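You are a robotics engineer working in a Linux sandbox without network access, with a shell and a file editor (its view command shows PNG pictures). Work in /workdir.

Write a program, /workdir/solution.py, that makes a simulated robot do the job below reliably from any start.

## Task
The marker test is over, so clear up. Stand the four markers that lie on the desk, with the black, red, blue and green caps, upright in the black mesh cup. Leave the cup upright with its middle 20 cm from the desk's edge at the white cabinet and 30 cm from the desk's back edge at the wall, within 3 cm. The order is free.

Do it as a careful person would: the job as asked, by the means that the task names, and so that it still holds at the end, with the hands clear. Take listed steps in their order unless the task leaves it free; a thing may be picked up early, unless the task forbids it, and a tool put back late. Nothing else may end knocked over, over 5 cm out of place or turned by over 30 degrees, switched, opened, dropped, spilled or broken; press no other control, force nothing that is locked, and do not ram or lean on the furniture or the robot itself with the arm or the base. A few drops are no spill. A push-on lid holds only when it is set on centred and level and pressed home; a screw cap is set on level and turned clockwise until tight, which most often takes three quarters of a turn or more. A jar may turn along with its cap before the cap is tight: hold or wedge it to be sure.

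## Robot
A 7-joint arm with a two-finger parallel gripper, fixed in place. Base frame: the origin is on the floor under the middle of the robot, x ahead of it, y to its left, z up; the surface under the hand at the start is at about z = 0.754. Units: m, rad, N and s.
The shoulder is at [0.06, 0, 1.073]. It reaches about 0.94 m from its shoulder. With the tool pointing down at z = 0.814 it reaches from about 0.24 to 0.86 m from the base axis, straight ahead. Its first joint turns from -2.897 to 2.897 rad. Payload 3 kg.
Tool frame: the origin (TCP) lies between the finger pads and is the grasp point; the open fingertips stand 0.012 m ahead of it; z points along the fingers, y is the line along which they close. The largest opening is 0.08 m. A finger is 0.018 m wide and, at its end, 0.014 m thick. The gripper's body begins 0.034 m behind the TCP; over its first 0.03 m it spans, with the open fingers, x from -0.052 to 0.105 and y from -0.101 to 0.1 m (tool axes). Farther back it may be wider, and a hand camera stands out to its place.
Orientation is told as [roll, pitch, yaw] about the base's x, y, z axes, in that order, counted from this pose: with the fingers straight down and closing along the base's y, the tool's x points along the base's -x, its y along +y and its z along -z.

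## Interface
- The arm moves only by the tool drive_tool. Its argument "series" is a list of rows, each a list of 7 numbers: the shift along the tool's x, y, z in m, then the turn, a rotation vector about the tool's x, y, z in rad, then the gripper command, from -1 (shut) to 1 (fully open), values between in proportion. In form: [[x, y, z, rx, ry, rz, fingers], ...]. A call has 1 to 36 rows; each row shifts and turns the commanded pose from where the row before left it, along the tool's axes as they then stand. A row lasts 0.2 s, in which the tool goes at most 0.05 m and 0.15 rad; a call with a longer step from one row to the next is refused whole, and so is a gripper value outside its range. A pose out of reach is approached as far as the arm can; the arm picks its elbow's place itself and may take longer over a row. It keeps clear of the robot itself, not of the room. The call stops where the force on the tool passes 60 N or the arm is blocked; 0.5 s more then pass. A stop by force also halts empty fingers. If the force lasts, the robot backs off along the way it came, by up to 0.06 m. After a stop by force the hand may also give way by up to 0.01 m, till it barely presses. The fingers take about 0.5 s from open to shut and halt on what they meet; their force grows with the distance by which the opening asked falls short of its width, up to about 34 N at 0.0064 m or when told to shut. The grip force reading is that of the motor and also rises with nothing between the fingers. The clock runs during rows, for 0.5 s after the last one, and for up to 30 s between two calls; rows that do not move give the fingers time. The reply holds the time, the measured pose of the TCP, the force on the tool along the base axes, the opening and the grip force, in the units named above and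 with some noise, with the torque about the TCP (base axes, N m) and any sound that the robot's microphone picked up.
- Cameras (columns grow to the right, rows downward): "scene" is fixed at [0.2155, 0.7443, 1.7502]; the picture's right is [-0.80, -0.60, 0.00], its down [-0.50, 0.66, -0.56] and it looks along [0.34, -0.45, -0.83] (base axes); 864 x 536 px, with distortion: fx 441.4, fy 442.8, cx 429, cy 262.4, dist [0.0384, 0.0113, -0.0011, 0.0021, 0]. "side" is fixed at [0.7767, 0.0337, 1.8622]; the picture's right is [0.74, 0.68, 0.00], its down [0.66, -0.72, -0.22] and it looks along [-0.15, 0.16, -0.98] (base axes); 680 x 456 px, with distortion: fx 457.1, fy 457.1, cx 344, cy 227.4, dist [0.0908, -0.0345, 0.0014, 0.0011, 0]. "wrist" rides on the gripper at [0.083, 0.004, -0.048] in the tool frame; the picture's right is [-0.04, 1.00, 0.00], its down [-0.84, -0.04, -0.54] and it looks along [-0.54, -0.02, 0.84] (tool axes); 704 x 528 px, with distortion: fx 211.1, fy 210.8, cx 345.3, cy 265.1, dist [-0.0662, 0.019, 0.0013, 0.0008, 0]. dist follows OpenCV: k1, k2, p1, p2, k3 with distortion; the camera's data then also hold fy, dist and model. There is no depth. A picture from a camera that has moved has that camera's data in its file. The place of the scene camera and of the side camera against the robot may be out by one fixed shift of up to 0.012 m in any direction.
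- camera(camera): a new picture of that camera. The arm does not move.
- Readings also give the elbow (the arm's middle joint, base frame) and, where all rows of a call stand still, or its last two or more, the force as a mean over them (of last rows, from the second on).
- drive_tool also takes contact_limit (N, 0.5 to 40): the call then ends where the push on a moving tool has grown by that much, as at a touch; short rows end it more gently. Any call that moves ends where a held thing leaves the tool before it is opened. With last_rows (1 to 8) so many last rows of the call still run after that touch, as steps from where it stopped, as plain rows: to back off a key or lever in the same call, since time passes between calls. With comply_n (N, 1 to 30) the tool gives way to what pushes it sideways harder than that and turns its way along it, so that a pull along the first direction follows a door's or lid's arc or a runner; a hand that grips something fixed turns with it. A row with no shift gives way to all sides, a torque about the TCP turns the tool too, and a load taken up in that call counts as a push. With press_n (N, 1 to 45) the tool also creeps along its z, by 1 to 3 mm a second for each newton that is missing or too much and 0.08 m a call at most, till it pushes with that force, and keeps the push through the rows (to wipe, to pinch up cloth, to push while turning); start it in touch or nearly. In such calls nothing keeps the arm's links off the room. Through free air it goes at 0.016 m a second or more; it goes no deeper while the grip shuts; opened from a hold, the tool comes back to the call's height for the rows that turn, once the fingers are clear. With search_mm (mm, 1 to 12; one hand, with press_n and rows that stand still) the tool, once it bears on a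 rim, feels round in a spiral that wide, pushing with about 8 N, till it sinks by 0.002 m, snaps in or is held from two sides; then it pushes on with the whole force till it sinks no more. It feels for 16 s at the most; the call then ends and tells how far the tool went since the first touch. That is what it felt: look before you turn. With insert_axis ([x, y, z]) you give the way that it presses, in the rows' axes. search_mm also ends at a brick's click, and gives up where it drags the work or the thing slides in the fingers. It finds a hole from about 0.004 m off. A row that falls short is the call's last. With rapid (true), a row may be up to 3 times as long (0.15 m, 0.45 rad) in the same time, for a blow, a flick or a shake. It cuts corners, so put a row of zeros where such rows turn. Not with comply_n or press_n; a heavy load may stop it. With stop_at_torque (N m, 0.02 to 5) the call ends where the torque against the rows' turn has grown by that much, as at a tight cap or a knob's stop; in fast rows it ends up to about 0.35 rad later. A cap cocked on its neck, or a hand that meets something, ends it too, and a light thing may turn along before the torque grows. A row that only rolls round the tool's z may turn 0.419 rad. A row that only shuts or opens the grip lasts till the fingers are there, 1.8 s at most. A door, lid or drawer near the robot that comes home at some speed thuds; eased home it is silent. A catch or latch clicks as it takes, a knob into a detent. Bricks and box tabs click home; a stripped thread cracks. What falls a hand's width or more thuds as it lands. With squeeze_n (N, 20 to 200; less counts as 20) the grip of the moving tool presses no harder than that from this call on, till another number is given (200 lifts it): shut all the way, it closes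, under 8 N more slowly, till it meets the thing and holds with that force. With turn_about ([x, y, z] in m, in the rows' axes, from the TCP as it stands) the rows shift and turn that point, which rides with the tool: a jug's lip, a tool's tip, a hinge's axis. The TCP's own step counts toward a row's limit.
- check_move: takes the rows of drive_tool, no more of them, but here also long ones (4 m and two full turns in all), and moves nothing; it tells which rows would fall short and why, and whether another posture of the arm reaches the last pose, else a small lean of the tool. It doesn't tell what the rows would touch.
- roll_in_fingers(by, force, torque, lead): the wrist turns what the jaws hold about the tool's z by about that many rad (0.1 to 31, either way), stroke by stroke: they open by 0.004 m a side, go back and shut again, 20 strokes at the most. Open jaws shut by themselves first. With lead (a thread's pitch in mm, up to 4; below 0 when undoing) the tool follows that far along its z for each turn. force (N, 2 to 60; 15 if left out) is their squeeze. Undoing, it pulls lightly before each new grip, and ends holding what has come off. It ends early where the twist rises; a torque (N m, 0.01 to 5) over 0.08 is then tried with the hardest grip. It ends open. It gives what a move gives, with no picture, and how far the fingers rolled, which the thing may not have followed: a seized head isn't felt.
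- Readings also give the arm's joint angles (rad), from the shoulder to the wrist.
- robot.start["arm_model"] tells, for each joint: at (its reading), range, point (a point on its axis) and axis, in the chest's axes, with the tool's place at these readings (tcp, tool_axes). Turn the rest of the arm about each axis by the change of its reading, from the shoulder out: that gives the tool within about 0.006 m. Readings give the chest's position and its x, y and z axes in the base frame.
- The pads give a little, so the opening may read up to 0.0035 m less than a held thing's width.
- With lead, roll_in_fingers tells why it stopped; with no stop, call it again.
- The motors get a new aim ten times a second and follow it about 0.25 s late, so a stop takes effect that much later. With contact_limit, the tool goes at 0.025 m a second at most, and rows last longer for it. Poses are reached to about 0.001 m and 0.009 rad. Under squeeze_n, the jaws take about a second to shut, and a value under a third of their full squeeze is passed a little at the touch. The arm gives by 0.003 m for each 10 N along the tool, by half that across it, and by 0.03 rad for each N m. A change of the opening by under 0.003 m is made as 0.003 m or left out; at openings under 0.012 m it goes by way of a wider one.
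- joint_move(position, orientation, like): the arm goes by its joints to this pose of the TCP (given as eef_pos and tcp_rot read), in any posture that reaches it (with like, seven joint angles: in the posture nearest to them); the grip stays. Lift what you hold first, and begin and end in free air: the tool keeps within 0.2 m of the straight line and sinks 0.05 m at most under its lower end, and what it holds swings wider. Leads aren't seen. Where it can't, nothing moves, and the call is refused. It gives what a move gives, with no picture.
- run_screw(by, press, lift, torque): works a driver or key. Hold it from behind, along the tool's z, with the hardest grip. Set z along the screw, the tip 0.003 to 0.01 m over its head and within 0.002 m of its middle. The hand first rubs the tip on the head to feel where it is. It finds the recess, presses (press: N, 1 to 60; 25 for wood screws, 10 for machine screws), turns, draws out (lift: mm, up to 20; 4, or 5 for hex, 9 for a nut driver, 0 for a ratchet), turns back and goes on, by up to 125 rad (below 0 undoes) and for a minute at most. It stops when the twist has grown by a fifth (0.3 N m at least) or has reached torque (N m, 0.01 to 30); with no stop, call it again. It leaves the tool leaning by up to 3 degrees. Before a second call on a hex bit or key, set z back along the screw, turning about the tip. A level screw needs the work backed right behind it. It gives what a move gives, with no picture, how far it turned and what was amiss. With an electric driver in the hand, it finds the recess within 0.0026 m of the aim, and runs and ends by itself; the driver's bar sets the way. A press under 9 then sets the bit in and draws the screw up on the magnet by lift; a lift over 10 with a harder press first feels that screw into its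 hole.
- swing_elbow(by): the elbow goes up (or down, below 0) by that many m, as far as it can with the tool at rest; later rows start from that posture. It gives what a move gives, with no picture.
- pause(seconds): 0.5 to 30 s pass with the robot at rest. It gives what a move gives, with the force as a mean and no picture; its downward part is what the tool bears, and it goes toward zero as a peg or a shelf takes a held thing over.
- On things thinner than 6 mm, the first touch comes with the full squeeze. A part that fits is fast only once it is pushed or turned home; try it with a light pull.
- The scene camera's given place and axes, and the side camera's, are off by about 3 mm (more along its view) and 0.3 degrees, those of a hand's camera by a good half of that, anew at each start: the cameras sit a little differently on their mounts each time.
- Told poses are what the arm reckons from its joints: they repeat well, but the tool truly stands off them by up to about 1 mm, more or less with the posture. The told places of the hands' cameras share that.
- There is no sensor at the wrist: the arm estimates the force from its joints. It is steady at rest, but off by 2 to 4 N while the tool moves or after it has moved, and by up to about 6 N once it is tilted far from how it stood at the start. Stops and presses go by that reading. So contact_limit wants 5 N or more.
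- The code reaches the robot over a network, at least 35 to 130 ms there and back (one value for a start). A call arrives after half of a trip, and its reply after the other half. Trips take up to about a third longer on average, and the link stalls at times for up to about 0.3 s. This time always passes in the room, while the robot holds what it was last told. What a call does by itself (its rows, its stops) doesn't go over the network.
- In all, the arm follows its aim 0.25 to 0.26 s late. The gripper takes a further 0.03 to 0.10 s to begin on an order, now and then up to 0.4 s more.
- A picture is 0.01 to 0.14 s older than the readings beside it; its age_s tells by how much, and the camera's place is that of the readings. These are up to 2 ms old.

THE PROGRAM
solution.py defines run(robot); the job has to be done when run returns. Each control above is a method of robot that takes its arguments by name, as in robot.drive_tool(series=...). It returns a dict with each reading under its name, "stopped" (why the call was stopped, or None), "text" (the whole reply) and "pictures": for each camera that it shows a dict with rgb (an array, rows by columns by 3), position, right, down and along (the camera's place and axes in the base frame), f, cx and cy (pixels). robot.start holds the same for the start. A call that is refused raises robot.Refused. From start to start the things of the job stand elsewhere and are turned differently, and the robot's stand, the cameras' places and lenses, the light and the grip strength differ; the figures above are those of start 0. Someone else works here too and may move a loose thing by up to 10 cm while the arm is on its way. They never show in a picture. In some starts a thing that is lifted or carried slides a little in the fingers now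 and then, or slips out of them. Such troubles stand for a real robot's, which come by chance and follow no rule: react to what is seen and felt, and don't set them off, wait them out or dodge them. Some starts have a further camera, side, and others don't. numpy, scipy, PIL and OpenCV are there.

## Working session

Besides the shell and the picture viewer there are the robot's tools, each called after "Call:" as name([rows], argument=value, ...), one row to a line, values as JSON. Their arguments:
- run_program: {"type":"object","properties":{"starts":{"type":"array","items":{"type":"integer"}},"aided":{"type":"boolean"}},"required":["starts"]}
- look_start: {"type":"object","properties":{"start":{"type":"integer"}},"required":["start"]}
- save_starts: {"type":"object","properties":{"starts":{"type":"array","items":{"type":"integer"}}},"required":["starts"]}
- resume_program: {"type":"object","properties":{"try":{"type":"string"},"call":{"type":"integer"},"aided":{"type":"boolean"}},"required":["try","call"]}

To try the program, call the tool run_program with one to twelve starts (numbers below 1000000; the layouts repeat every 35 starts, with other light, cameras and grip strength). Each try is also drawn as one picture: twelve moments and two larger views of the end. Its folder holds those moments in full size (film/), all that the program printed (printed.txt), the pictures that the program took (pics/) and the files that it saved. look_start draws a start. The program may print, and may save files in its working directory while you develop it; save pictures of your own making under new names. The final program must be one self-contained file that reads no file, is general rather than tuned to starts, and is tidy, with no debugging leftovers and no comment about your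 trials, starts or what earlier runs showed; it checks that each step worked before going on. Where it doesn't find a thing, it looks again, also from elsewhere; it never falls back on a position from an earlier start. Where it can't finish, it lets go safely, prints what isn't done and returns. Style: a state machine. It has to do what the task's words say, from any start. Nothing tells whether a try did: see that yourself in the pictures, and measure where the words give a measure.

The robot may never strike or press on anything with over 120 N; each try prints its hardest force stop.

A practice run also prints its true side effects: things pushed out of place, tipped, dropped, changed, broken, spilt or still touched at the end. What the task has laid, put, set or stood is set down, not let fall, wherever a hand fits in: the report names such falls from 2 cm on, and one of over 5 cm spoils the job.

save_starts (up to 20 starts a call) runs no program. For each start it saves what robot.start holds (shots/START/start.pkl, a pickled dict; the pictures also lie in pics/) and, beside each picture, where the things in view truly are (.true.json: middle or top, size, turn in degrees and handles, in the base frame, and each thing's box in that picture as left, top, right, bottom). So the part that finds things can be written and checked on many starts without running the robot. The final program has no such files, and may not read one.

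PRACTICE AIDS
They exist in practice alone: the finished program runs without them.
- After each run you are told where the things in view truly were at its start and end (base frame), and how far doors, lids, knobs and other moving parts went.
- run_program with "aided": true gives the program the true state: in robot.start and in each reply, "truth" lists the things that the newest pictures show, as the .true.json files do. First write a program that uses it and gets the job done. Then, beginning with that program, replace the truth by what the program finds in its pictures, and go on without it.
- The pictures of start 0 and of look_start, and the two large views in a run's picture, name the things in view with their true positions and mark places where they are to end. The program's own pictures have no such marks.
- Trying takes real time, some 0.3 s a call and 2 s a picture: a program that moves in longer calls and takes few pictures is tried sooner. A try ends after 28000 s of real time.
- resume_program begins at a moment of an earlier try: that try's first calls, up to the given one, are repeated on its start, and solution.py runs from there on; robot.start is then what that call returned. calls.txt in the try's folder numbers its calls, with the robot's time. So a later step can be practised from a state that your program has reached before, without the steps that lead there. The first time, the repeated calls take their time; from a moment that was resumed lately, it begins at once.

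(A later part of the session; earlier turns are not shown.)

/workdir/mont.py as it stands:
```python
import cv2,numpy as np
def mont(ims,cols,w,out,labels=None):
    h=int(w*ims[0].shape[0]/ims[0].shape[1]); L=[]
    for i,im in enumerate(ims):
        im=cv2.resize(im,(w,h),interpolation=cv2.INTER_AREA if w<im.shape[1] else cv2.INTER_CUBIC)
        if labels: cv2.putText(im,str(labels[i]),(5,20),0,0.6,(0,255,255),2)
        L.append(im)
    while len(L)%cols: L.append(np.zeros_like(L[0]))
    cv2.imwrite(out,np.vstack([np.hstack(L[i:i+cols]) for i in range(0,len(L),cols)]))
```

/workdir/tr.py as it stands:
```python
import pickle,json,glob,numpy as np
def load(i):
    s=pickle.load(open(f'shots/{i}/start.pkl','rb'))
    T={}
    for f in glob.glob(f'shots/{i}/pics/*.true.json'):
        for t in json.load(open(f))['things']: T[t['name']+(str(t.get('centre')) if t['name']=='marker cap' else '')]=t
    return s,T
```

View /workdir/v/scene0.jpg

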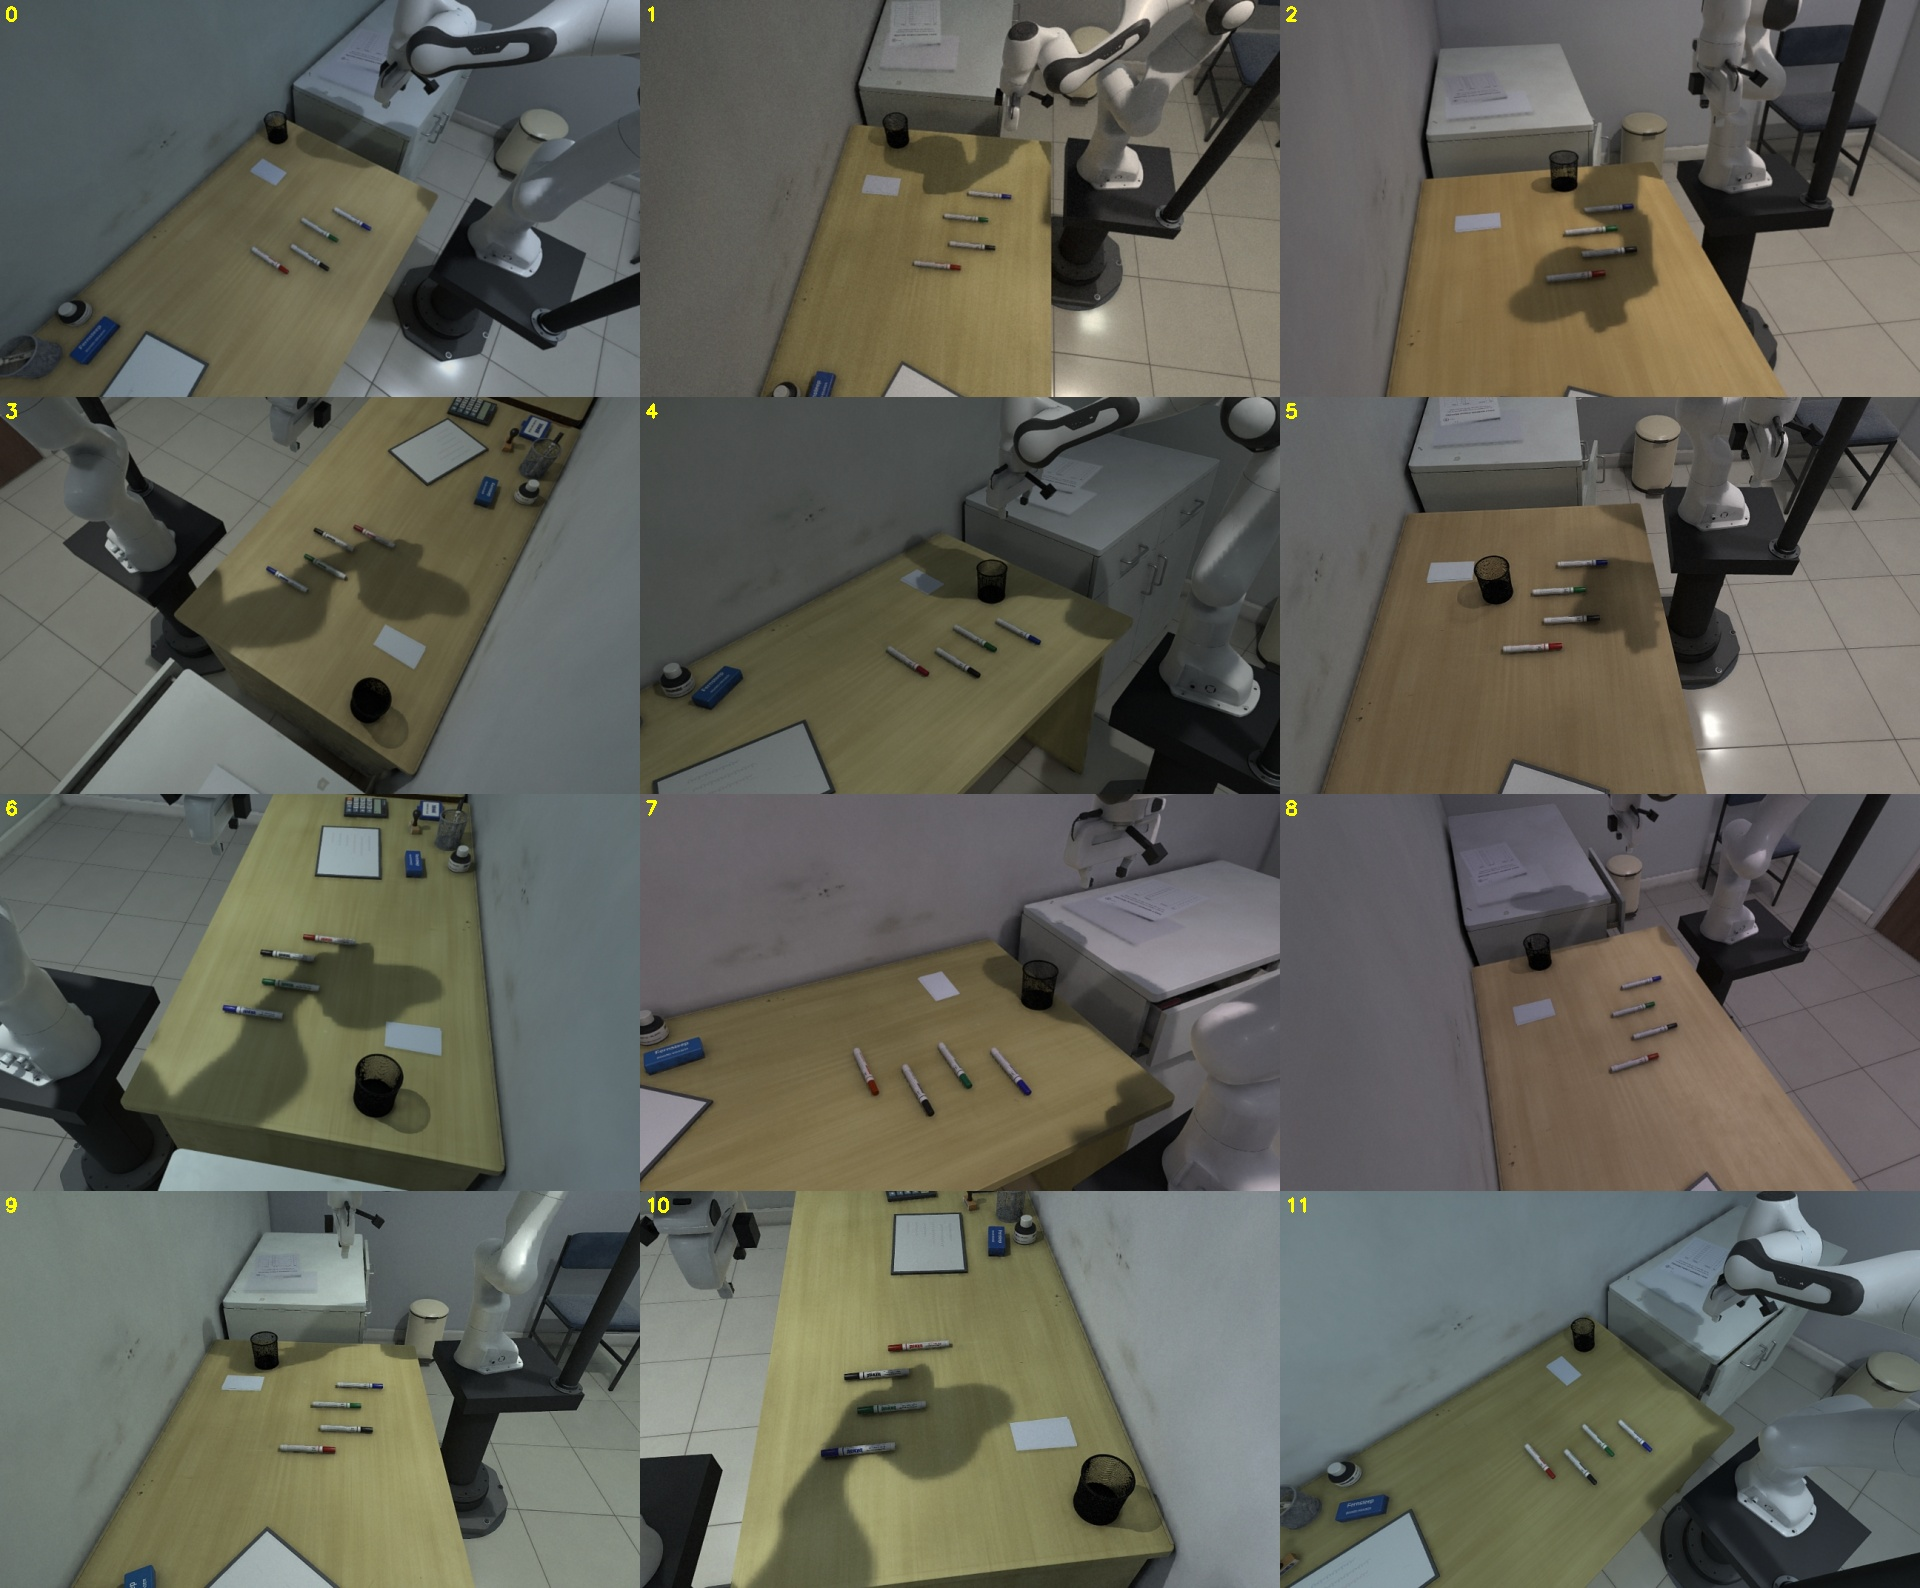

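View /workdir/v/scene1.jpg

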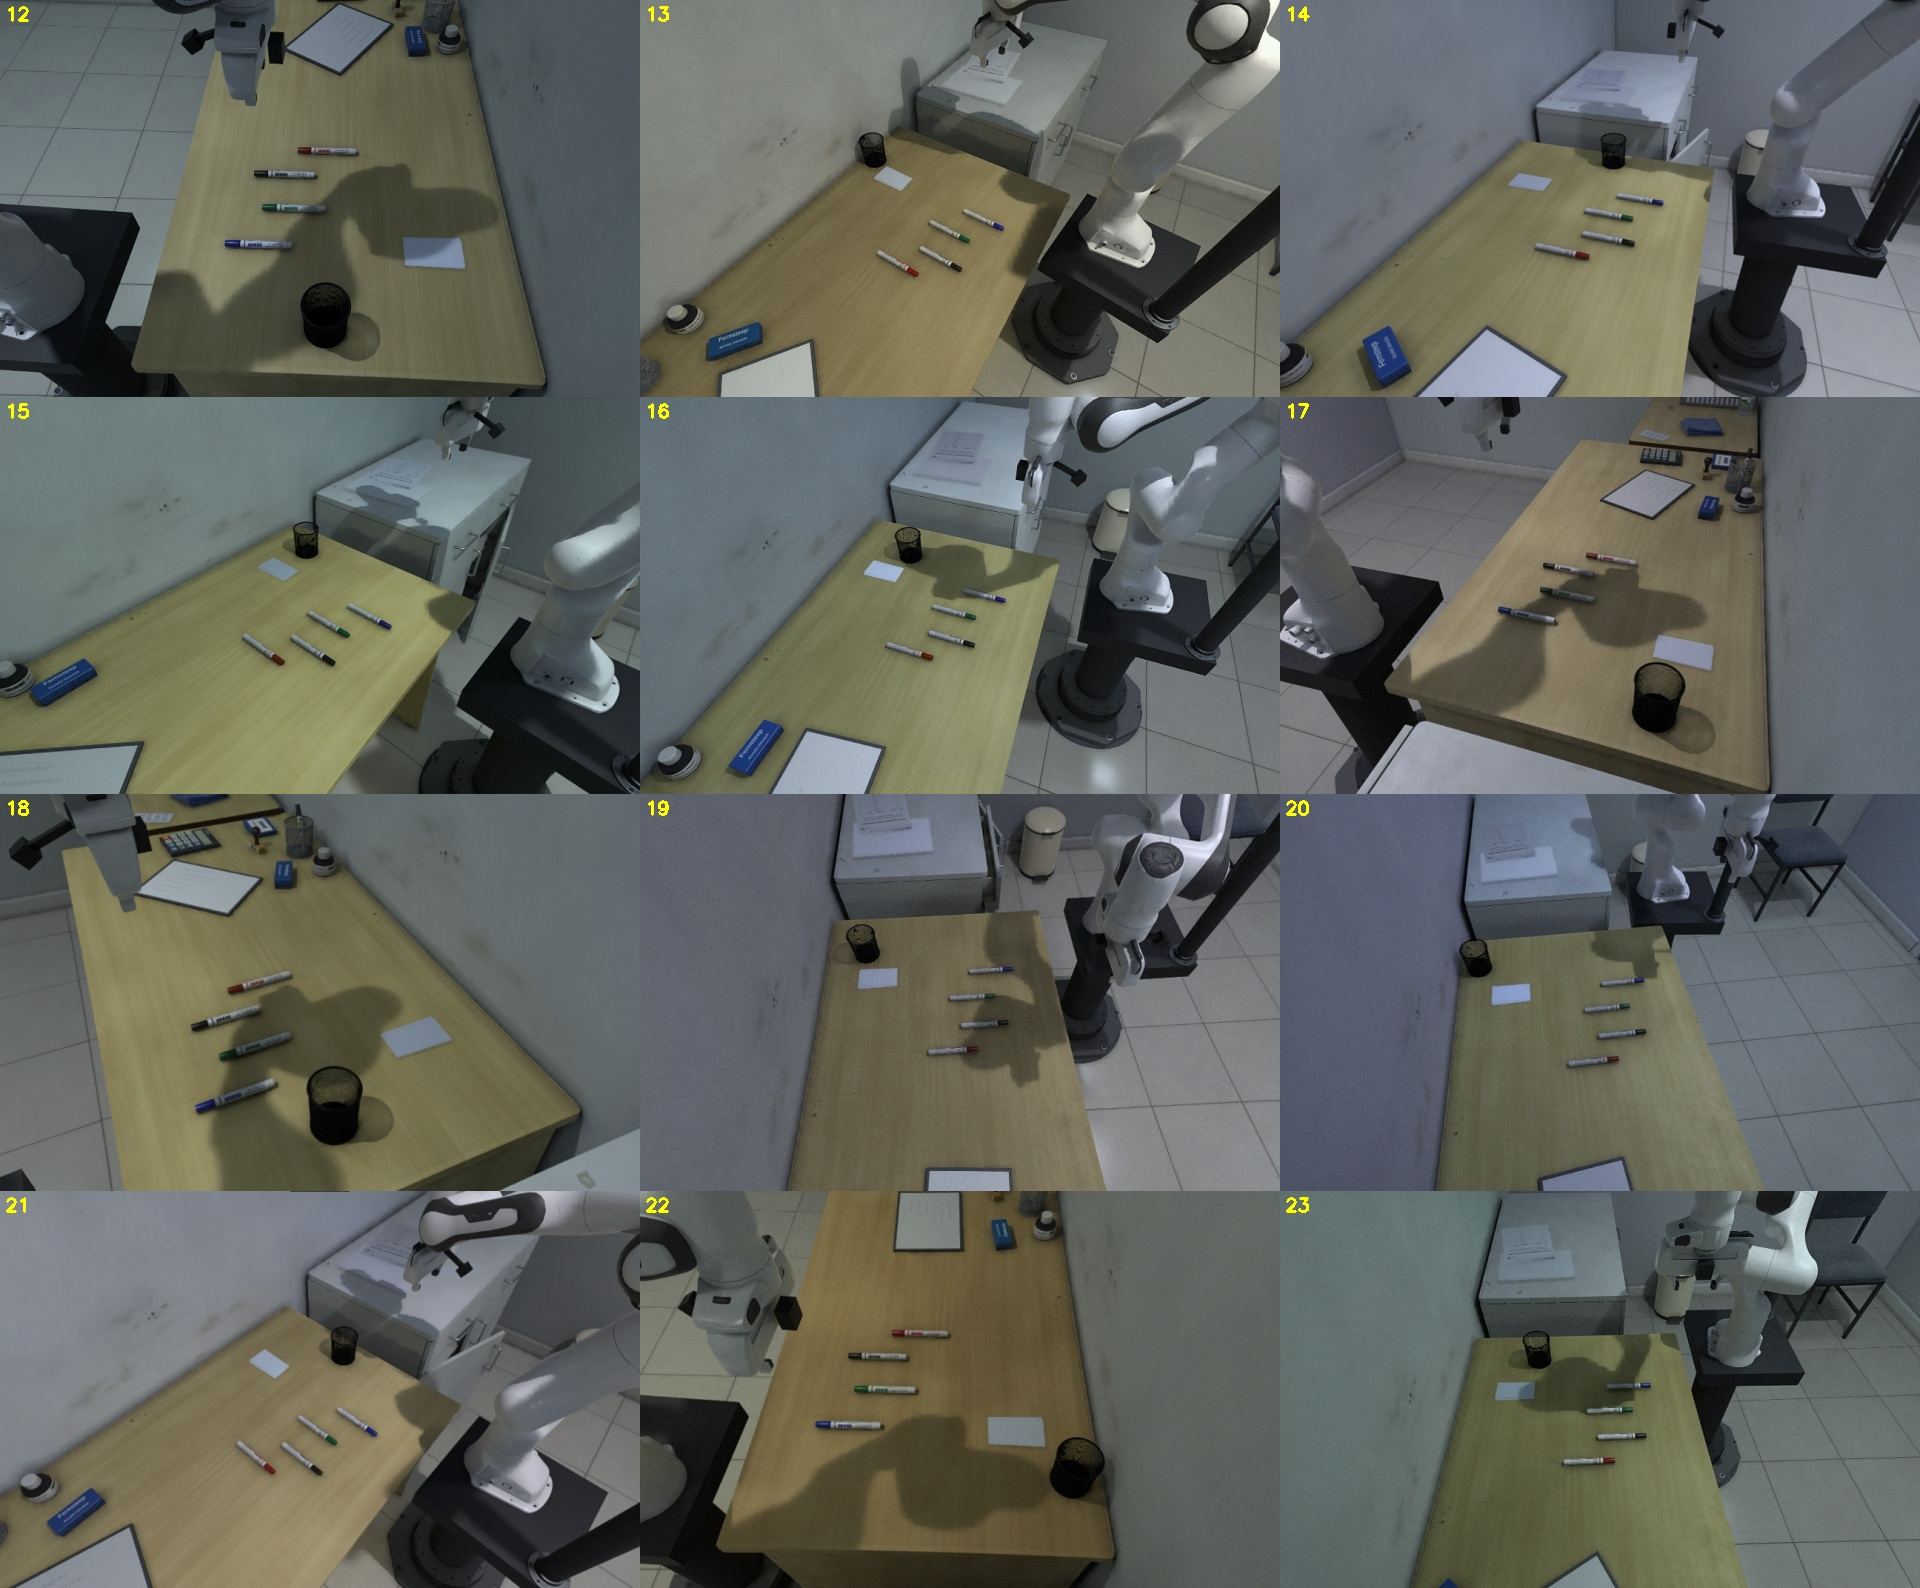

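View /workdir/v/scene2.jpg

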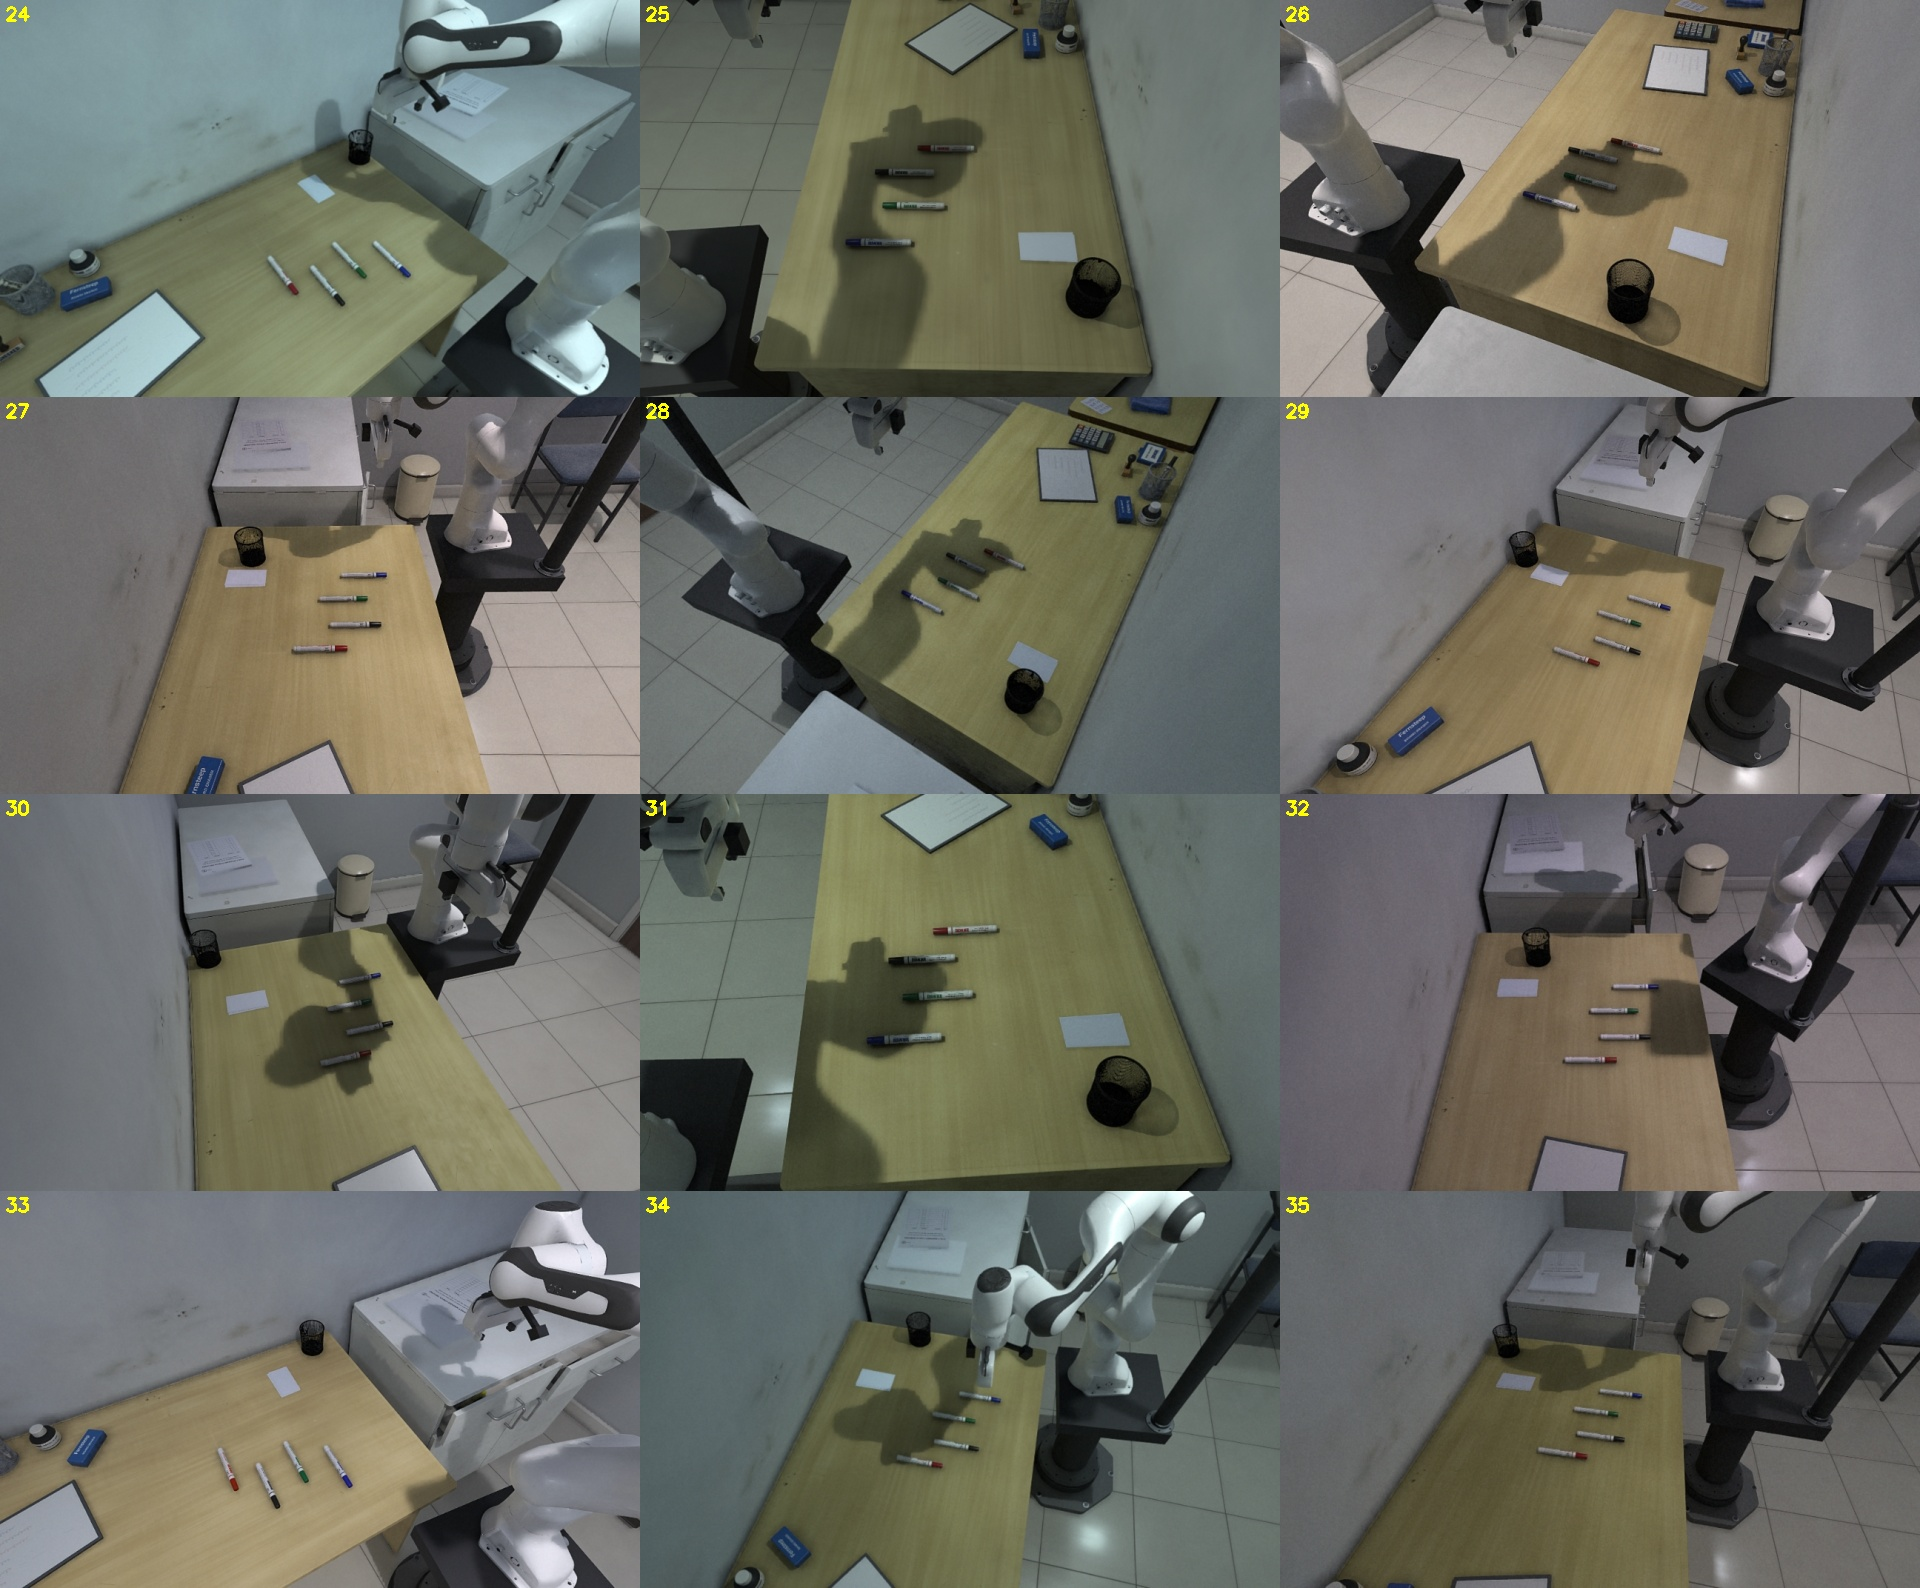

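```bash
cd /workdir; python -c "
from mont import *
r=[1,5,13,20,23,24,30,32]
mont([cv2.imread(f'shots/{i}/pics/000_wrist.png') for i in r],4,480,'v/a.jpg',r)
mont([cv2.imread(f'shots/{i}/pics/000_side.png') for i in r],4,480,'v/b.jpg',r)
cv2.imwrite('v/a.jpg',np.vstack([cv2.imread('v/a.jpg'),cv2.imread('v/b.jpg')]))
from tr import *
for i in range(0,40,3):
    s,T=load(i)
    print(i,[(c,p['rgb'].shape,p['f'],np.round(p['position'],2).tolist(),p['model']) for c,p in s['pictures'].items()])
"
```

```text
0 [('scene', (536, 864, 3), 441.4, [0.22, 0.74, 1.75], 'radial'), ('wrist', (528, 704, 3), 211.1, [0.42, 0.01, 1.18], 'radial'), ('side', (456, 680, 3), 457.1, [0.78, 0.03, 1.86], 'radial')]
3 [('scene', (536, 864, 3), 509.2, [0.86, -0.28, 1.74], 'radial'), ('wrist', (528, 704, 3), 225.9, [0.36, 0.3, 1.2], 'radial'), ('side', (456, 680, 3), 608.6, [0.85, 0.33, 1.93], 'radial')]
6 [('scene', (536, 864, 3), 592.9, [0.72, -0.41, 1.59], 'radial'), ('wrist', (528, 704, 3), 222.3, [0.29, 0.31, 1.18], 'radial'), ('side', (456, 680, 3), 432.9, [0.66, 0.38, 1.94], 'radial')]
9 [('scene', (536, 864, 3), 510.6, [0.66, 1.1, 1.49], 'radial'), ('wrist', (528, 704, 3), 236.0, [0.45, 0.02, 1.19], 'radial'), ('side', (456, 680, 3), 415.9, [0.59, 0.61, 1.88], 'radial')]
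12 [('scene', (536, 864, 3), 657.0, [0.64, -0.4, 1.65], 'radial'), ('wrist', (528, 704, 3), 232.7, [0.39, 0.25, 1.16], 'radial'), ('side', (456, 680, 3), 501.5, [0.74, 0.12, 1.91], 'radial')]
15 [('scene', (536, 864, 3), 491.9, [0.04, 0.83, 1.48], 'radial'), ('wrist', (528, 704, 3), 239.7, [0.39, -0.17, 1.19], 'radial'), ('side', (456, 680, 3), 464.2, [0.84, -0.02, 1.84], 'radial')]
18 [('scene', (536, 864, 3), 711.2, [0.38, -0.42, 1.52], 'radial'), ('wrist', (528, 704, 3), 308.1, [0.34, 0.3, 1.19], 'radial'), ('side', (456, 680, 3), 414.2, [0.74, -0.03, 1.87], 'radial')]
21 [('scene', (536, 864, 3), 497.1, [0.07, 0.68, 1.68], 'radial'), ('wrist', (528, 704, 3), 222.6, [0.37, -0.16, 1.14], 'radial'), ('side', (456, 680, 3), 420.2, [0.75, 0.61, 1.86], 'radial')]
24 [('scene', (536, 864, 3), 501.2, [0.04, 0.68, 1.65], 'radial'), ('wrist', (528, 704, 3), 240.8, [0.46, 0.04, 1.2], 'radial'), ('side', (456, 680, 3), 382.6, [0.63, 0.52, 1.9], 'radial')]
27 [('scene', (536, 864, 3), 518.8, [0.56, 1.08, 1.62], 'radial'), ('wrist', (528, 704, 3), 253.7, [0.31, 0.04, 1.13], 'radial'), ('side', (456, 680, 3), 552.4, [0.66, 0.23, 1.93], 'radial')]
30 [('scene', (536, 864, 3), 497.0, [0.79, 0.98, 1.64], 'radial'), ('wrist', (528, 704, 3), 217.9, [0.2, 0.39, 1.21], 'radial'), ('side', (456, 680, 3), 423.1, [0.65, 0.07, 1.91], 'radial')]
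33 [('scene', (536, 864, 3), 490.6, [-0.07, 0.58, 1.69], 'radial'), ('wrist', (528, 704, 3), 231.6, [0.32, -0.07, 1.17], 'radial'), ('side', (456, 680, 3), 409.8, [0.77, 0.71, 1.89], 'radial')]
36 [('scene', (536, 864, 3), 740.0, [0.32, -0.41, 1.55], 'radial'), ('wrist', (528, 704, 3), 233.1, [0.25, 0.45, 1.13], 'radial'), ('side', (456, 680, 3), 434.7, [0.48, 0.25, 1.91], 'radial')]
39 [('scene', (536, 864, 3), 675.9, [0.85, 1.08, 2.01], 'radial'), ('wrist', (528, 704, 3), 347.6, [0.31, -0.08, 1.18], 'radial'), ('side', (456, 680, 3), 556.3, [0.73, 0.24, 1.94], 'radial')]
```

View /workdir/v/a.jpg

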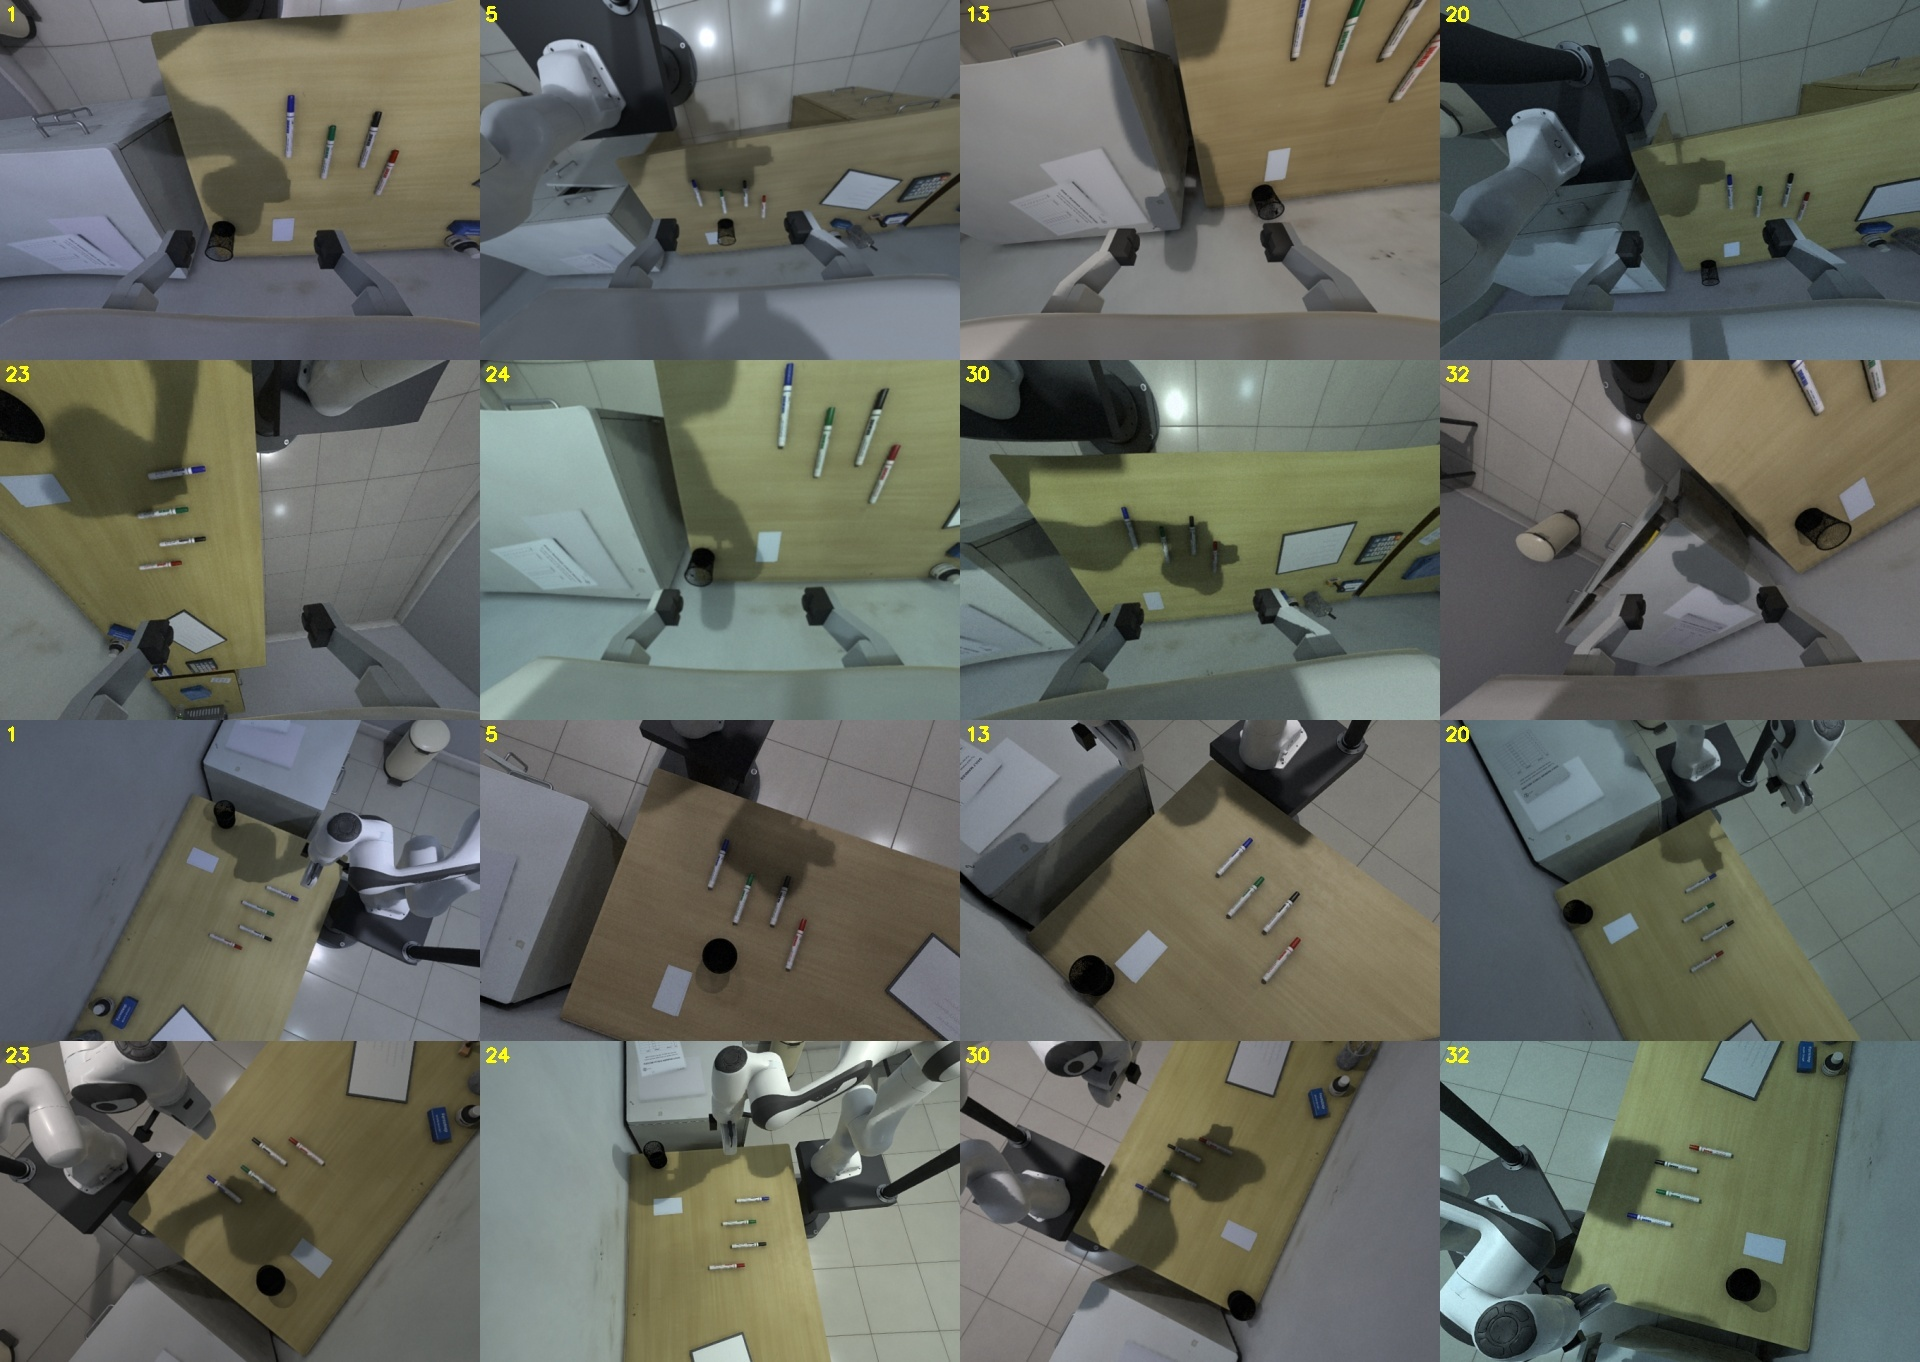

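```bash
cd /workdir; cat > geo.py <<'E'
import numpy as np,cv2
def project(p,P):
    d=np.asarray(P,float)-p['position']
    z=d@p['along']; zz=np.maximum(z,1e-4)
    x=d@p['right']/zz; y=d@p['down']/zz
    k1,k2,p1,p2,k3=p['dist']; r=x*x+y*y; g=1+r*(k1+r*(k2+r*k3))
    u=p['f']*(x*g+2*p1*x*y+p2*(r+2*x*x))+p['cx']; v=p['fy']*(y*g+p1*(r+2*y*y)+2*p2*x*y)+p['cy']
    return np.stack([np.where(z>0.01,u,-1e4),v],-1)
def deskframe(T):
    d=T['wooden desk']; 
    b=np.array(T['blue-capped marker']['centre']);r=np.array(T['red-capped marker']['centre'])
    a=np.arctan2(*(r-b)[1::-1])-np.arctan2(0.28,0.14)
    R=np.array([[np.cos(a),-np.sin(a),0],[np.sin(a),np.cos(a),0],[0,0,1]])
    return np.array(d['top']),R
def sample(p,P):
    uv=project(p,P).astype(np.float32)
    return cv2.remap(p['rgb'],uv[...,0],uv[...,1],cv2.INTER_LINEAR)
E
python -c "
from tr import *; from geo import *
res=0.002
xs=np.arange(-0.6,0.4,res); ys=np.arange(-0.9,0.3,res)
X,Y=np.meshgrid(xs,ys)
D=[load(i) for i in range(35)]
outs=[]
for h in [0,0.1,0.15,0.2]:
    S=[]
    for s,T in D:
        o,R=deskframe(T)
        P=np.stack([X,Y,X*0+h],-1)@R.T+o
        for c in ['scene','side']:
            im=sample(s['pictures'][c],P).astype(np.float32); im[im.sum(-1)==0]=np.nan; S.append(im)
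    m=np.nan_to_num(np.nanmean(S,0))*1.5
    m=np.ascontiguousarray(np.clip(m,0,255).astype(np.uint8)[...,::-1])
    for x in np.arange(-0.5,0.4,0.1):
        for y in np.arange(-0.8,0.3,0.1):
            cv2.circle(m,(int(round((x+0.6)/res)),int(round((y+0.9)/res))),1 if abs(x)+abs(y)>0.01 else 3,(0,0,255),-1)
    outs.append(m)
cv2.imwrite('v/a.jpg',np.hstack(outs))
" 2>/dev/null
```

```text
(no output)
```

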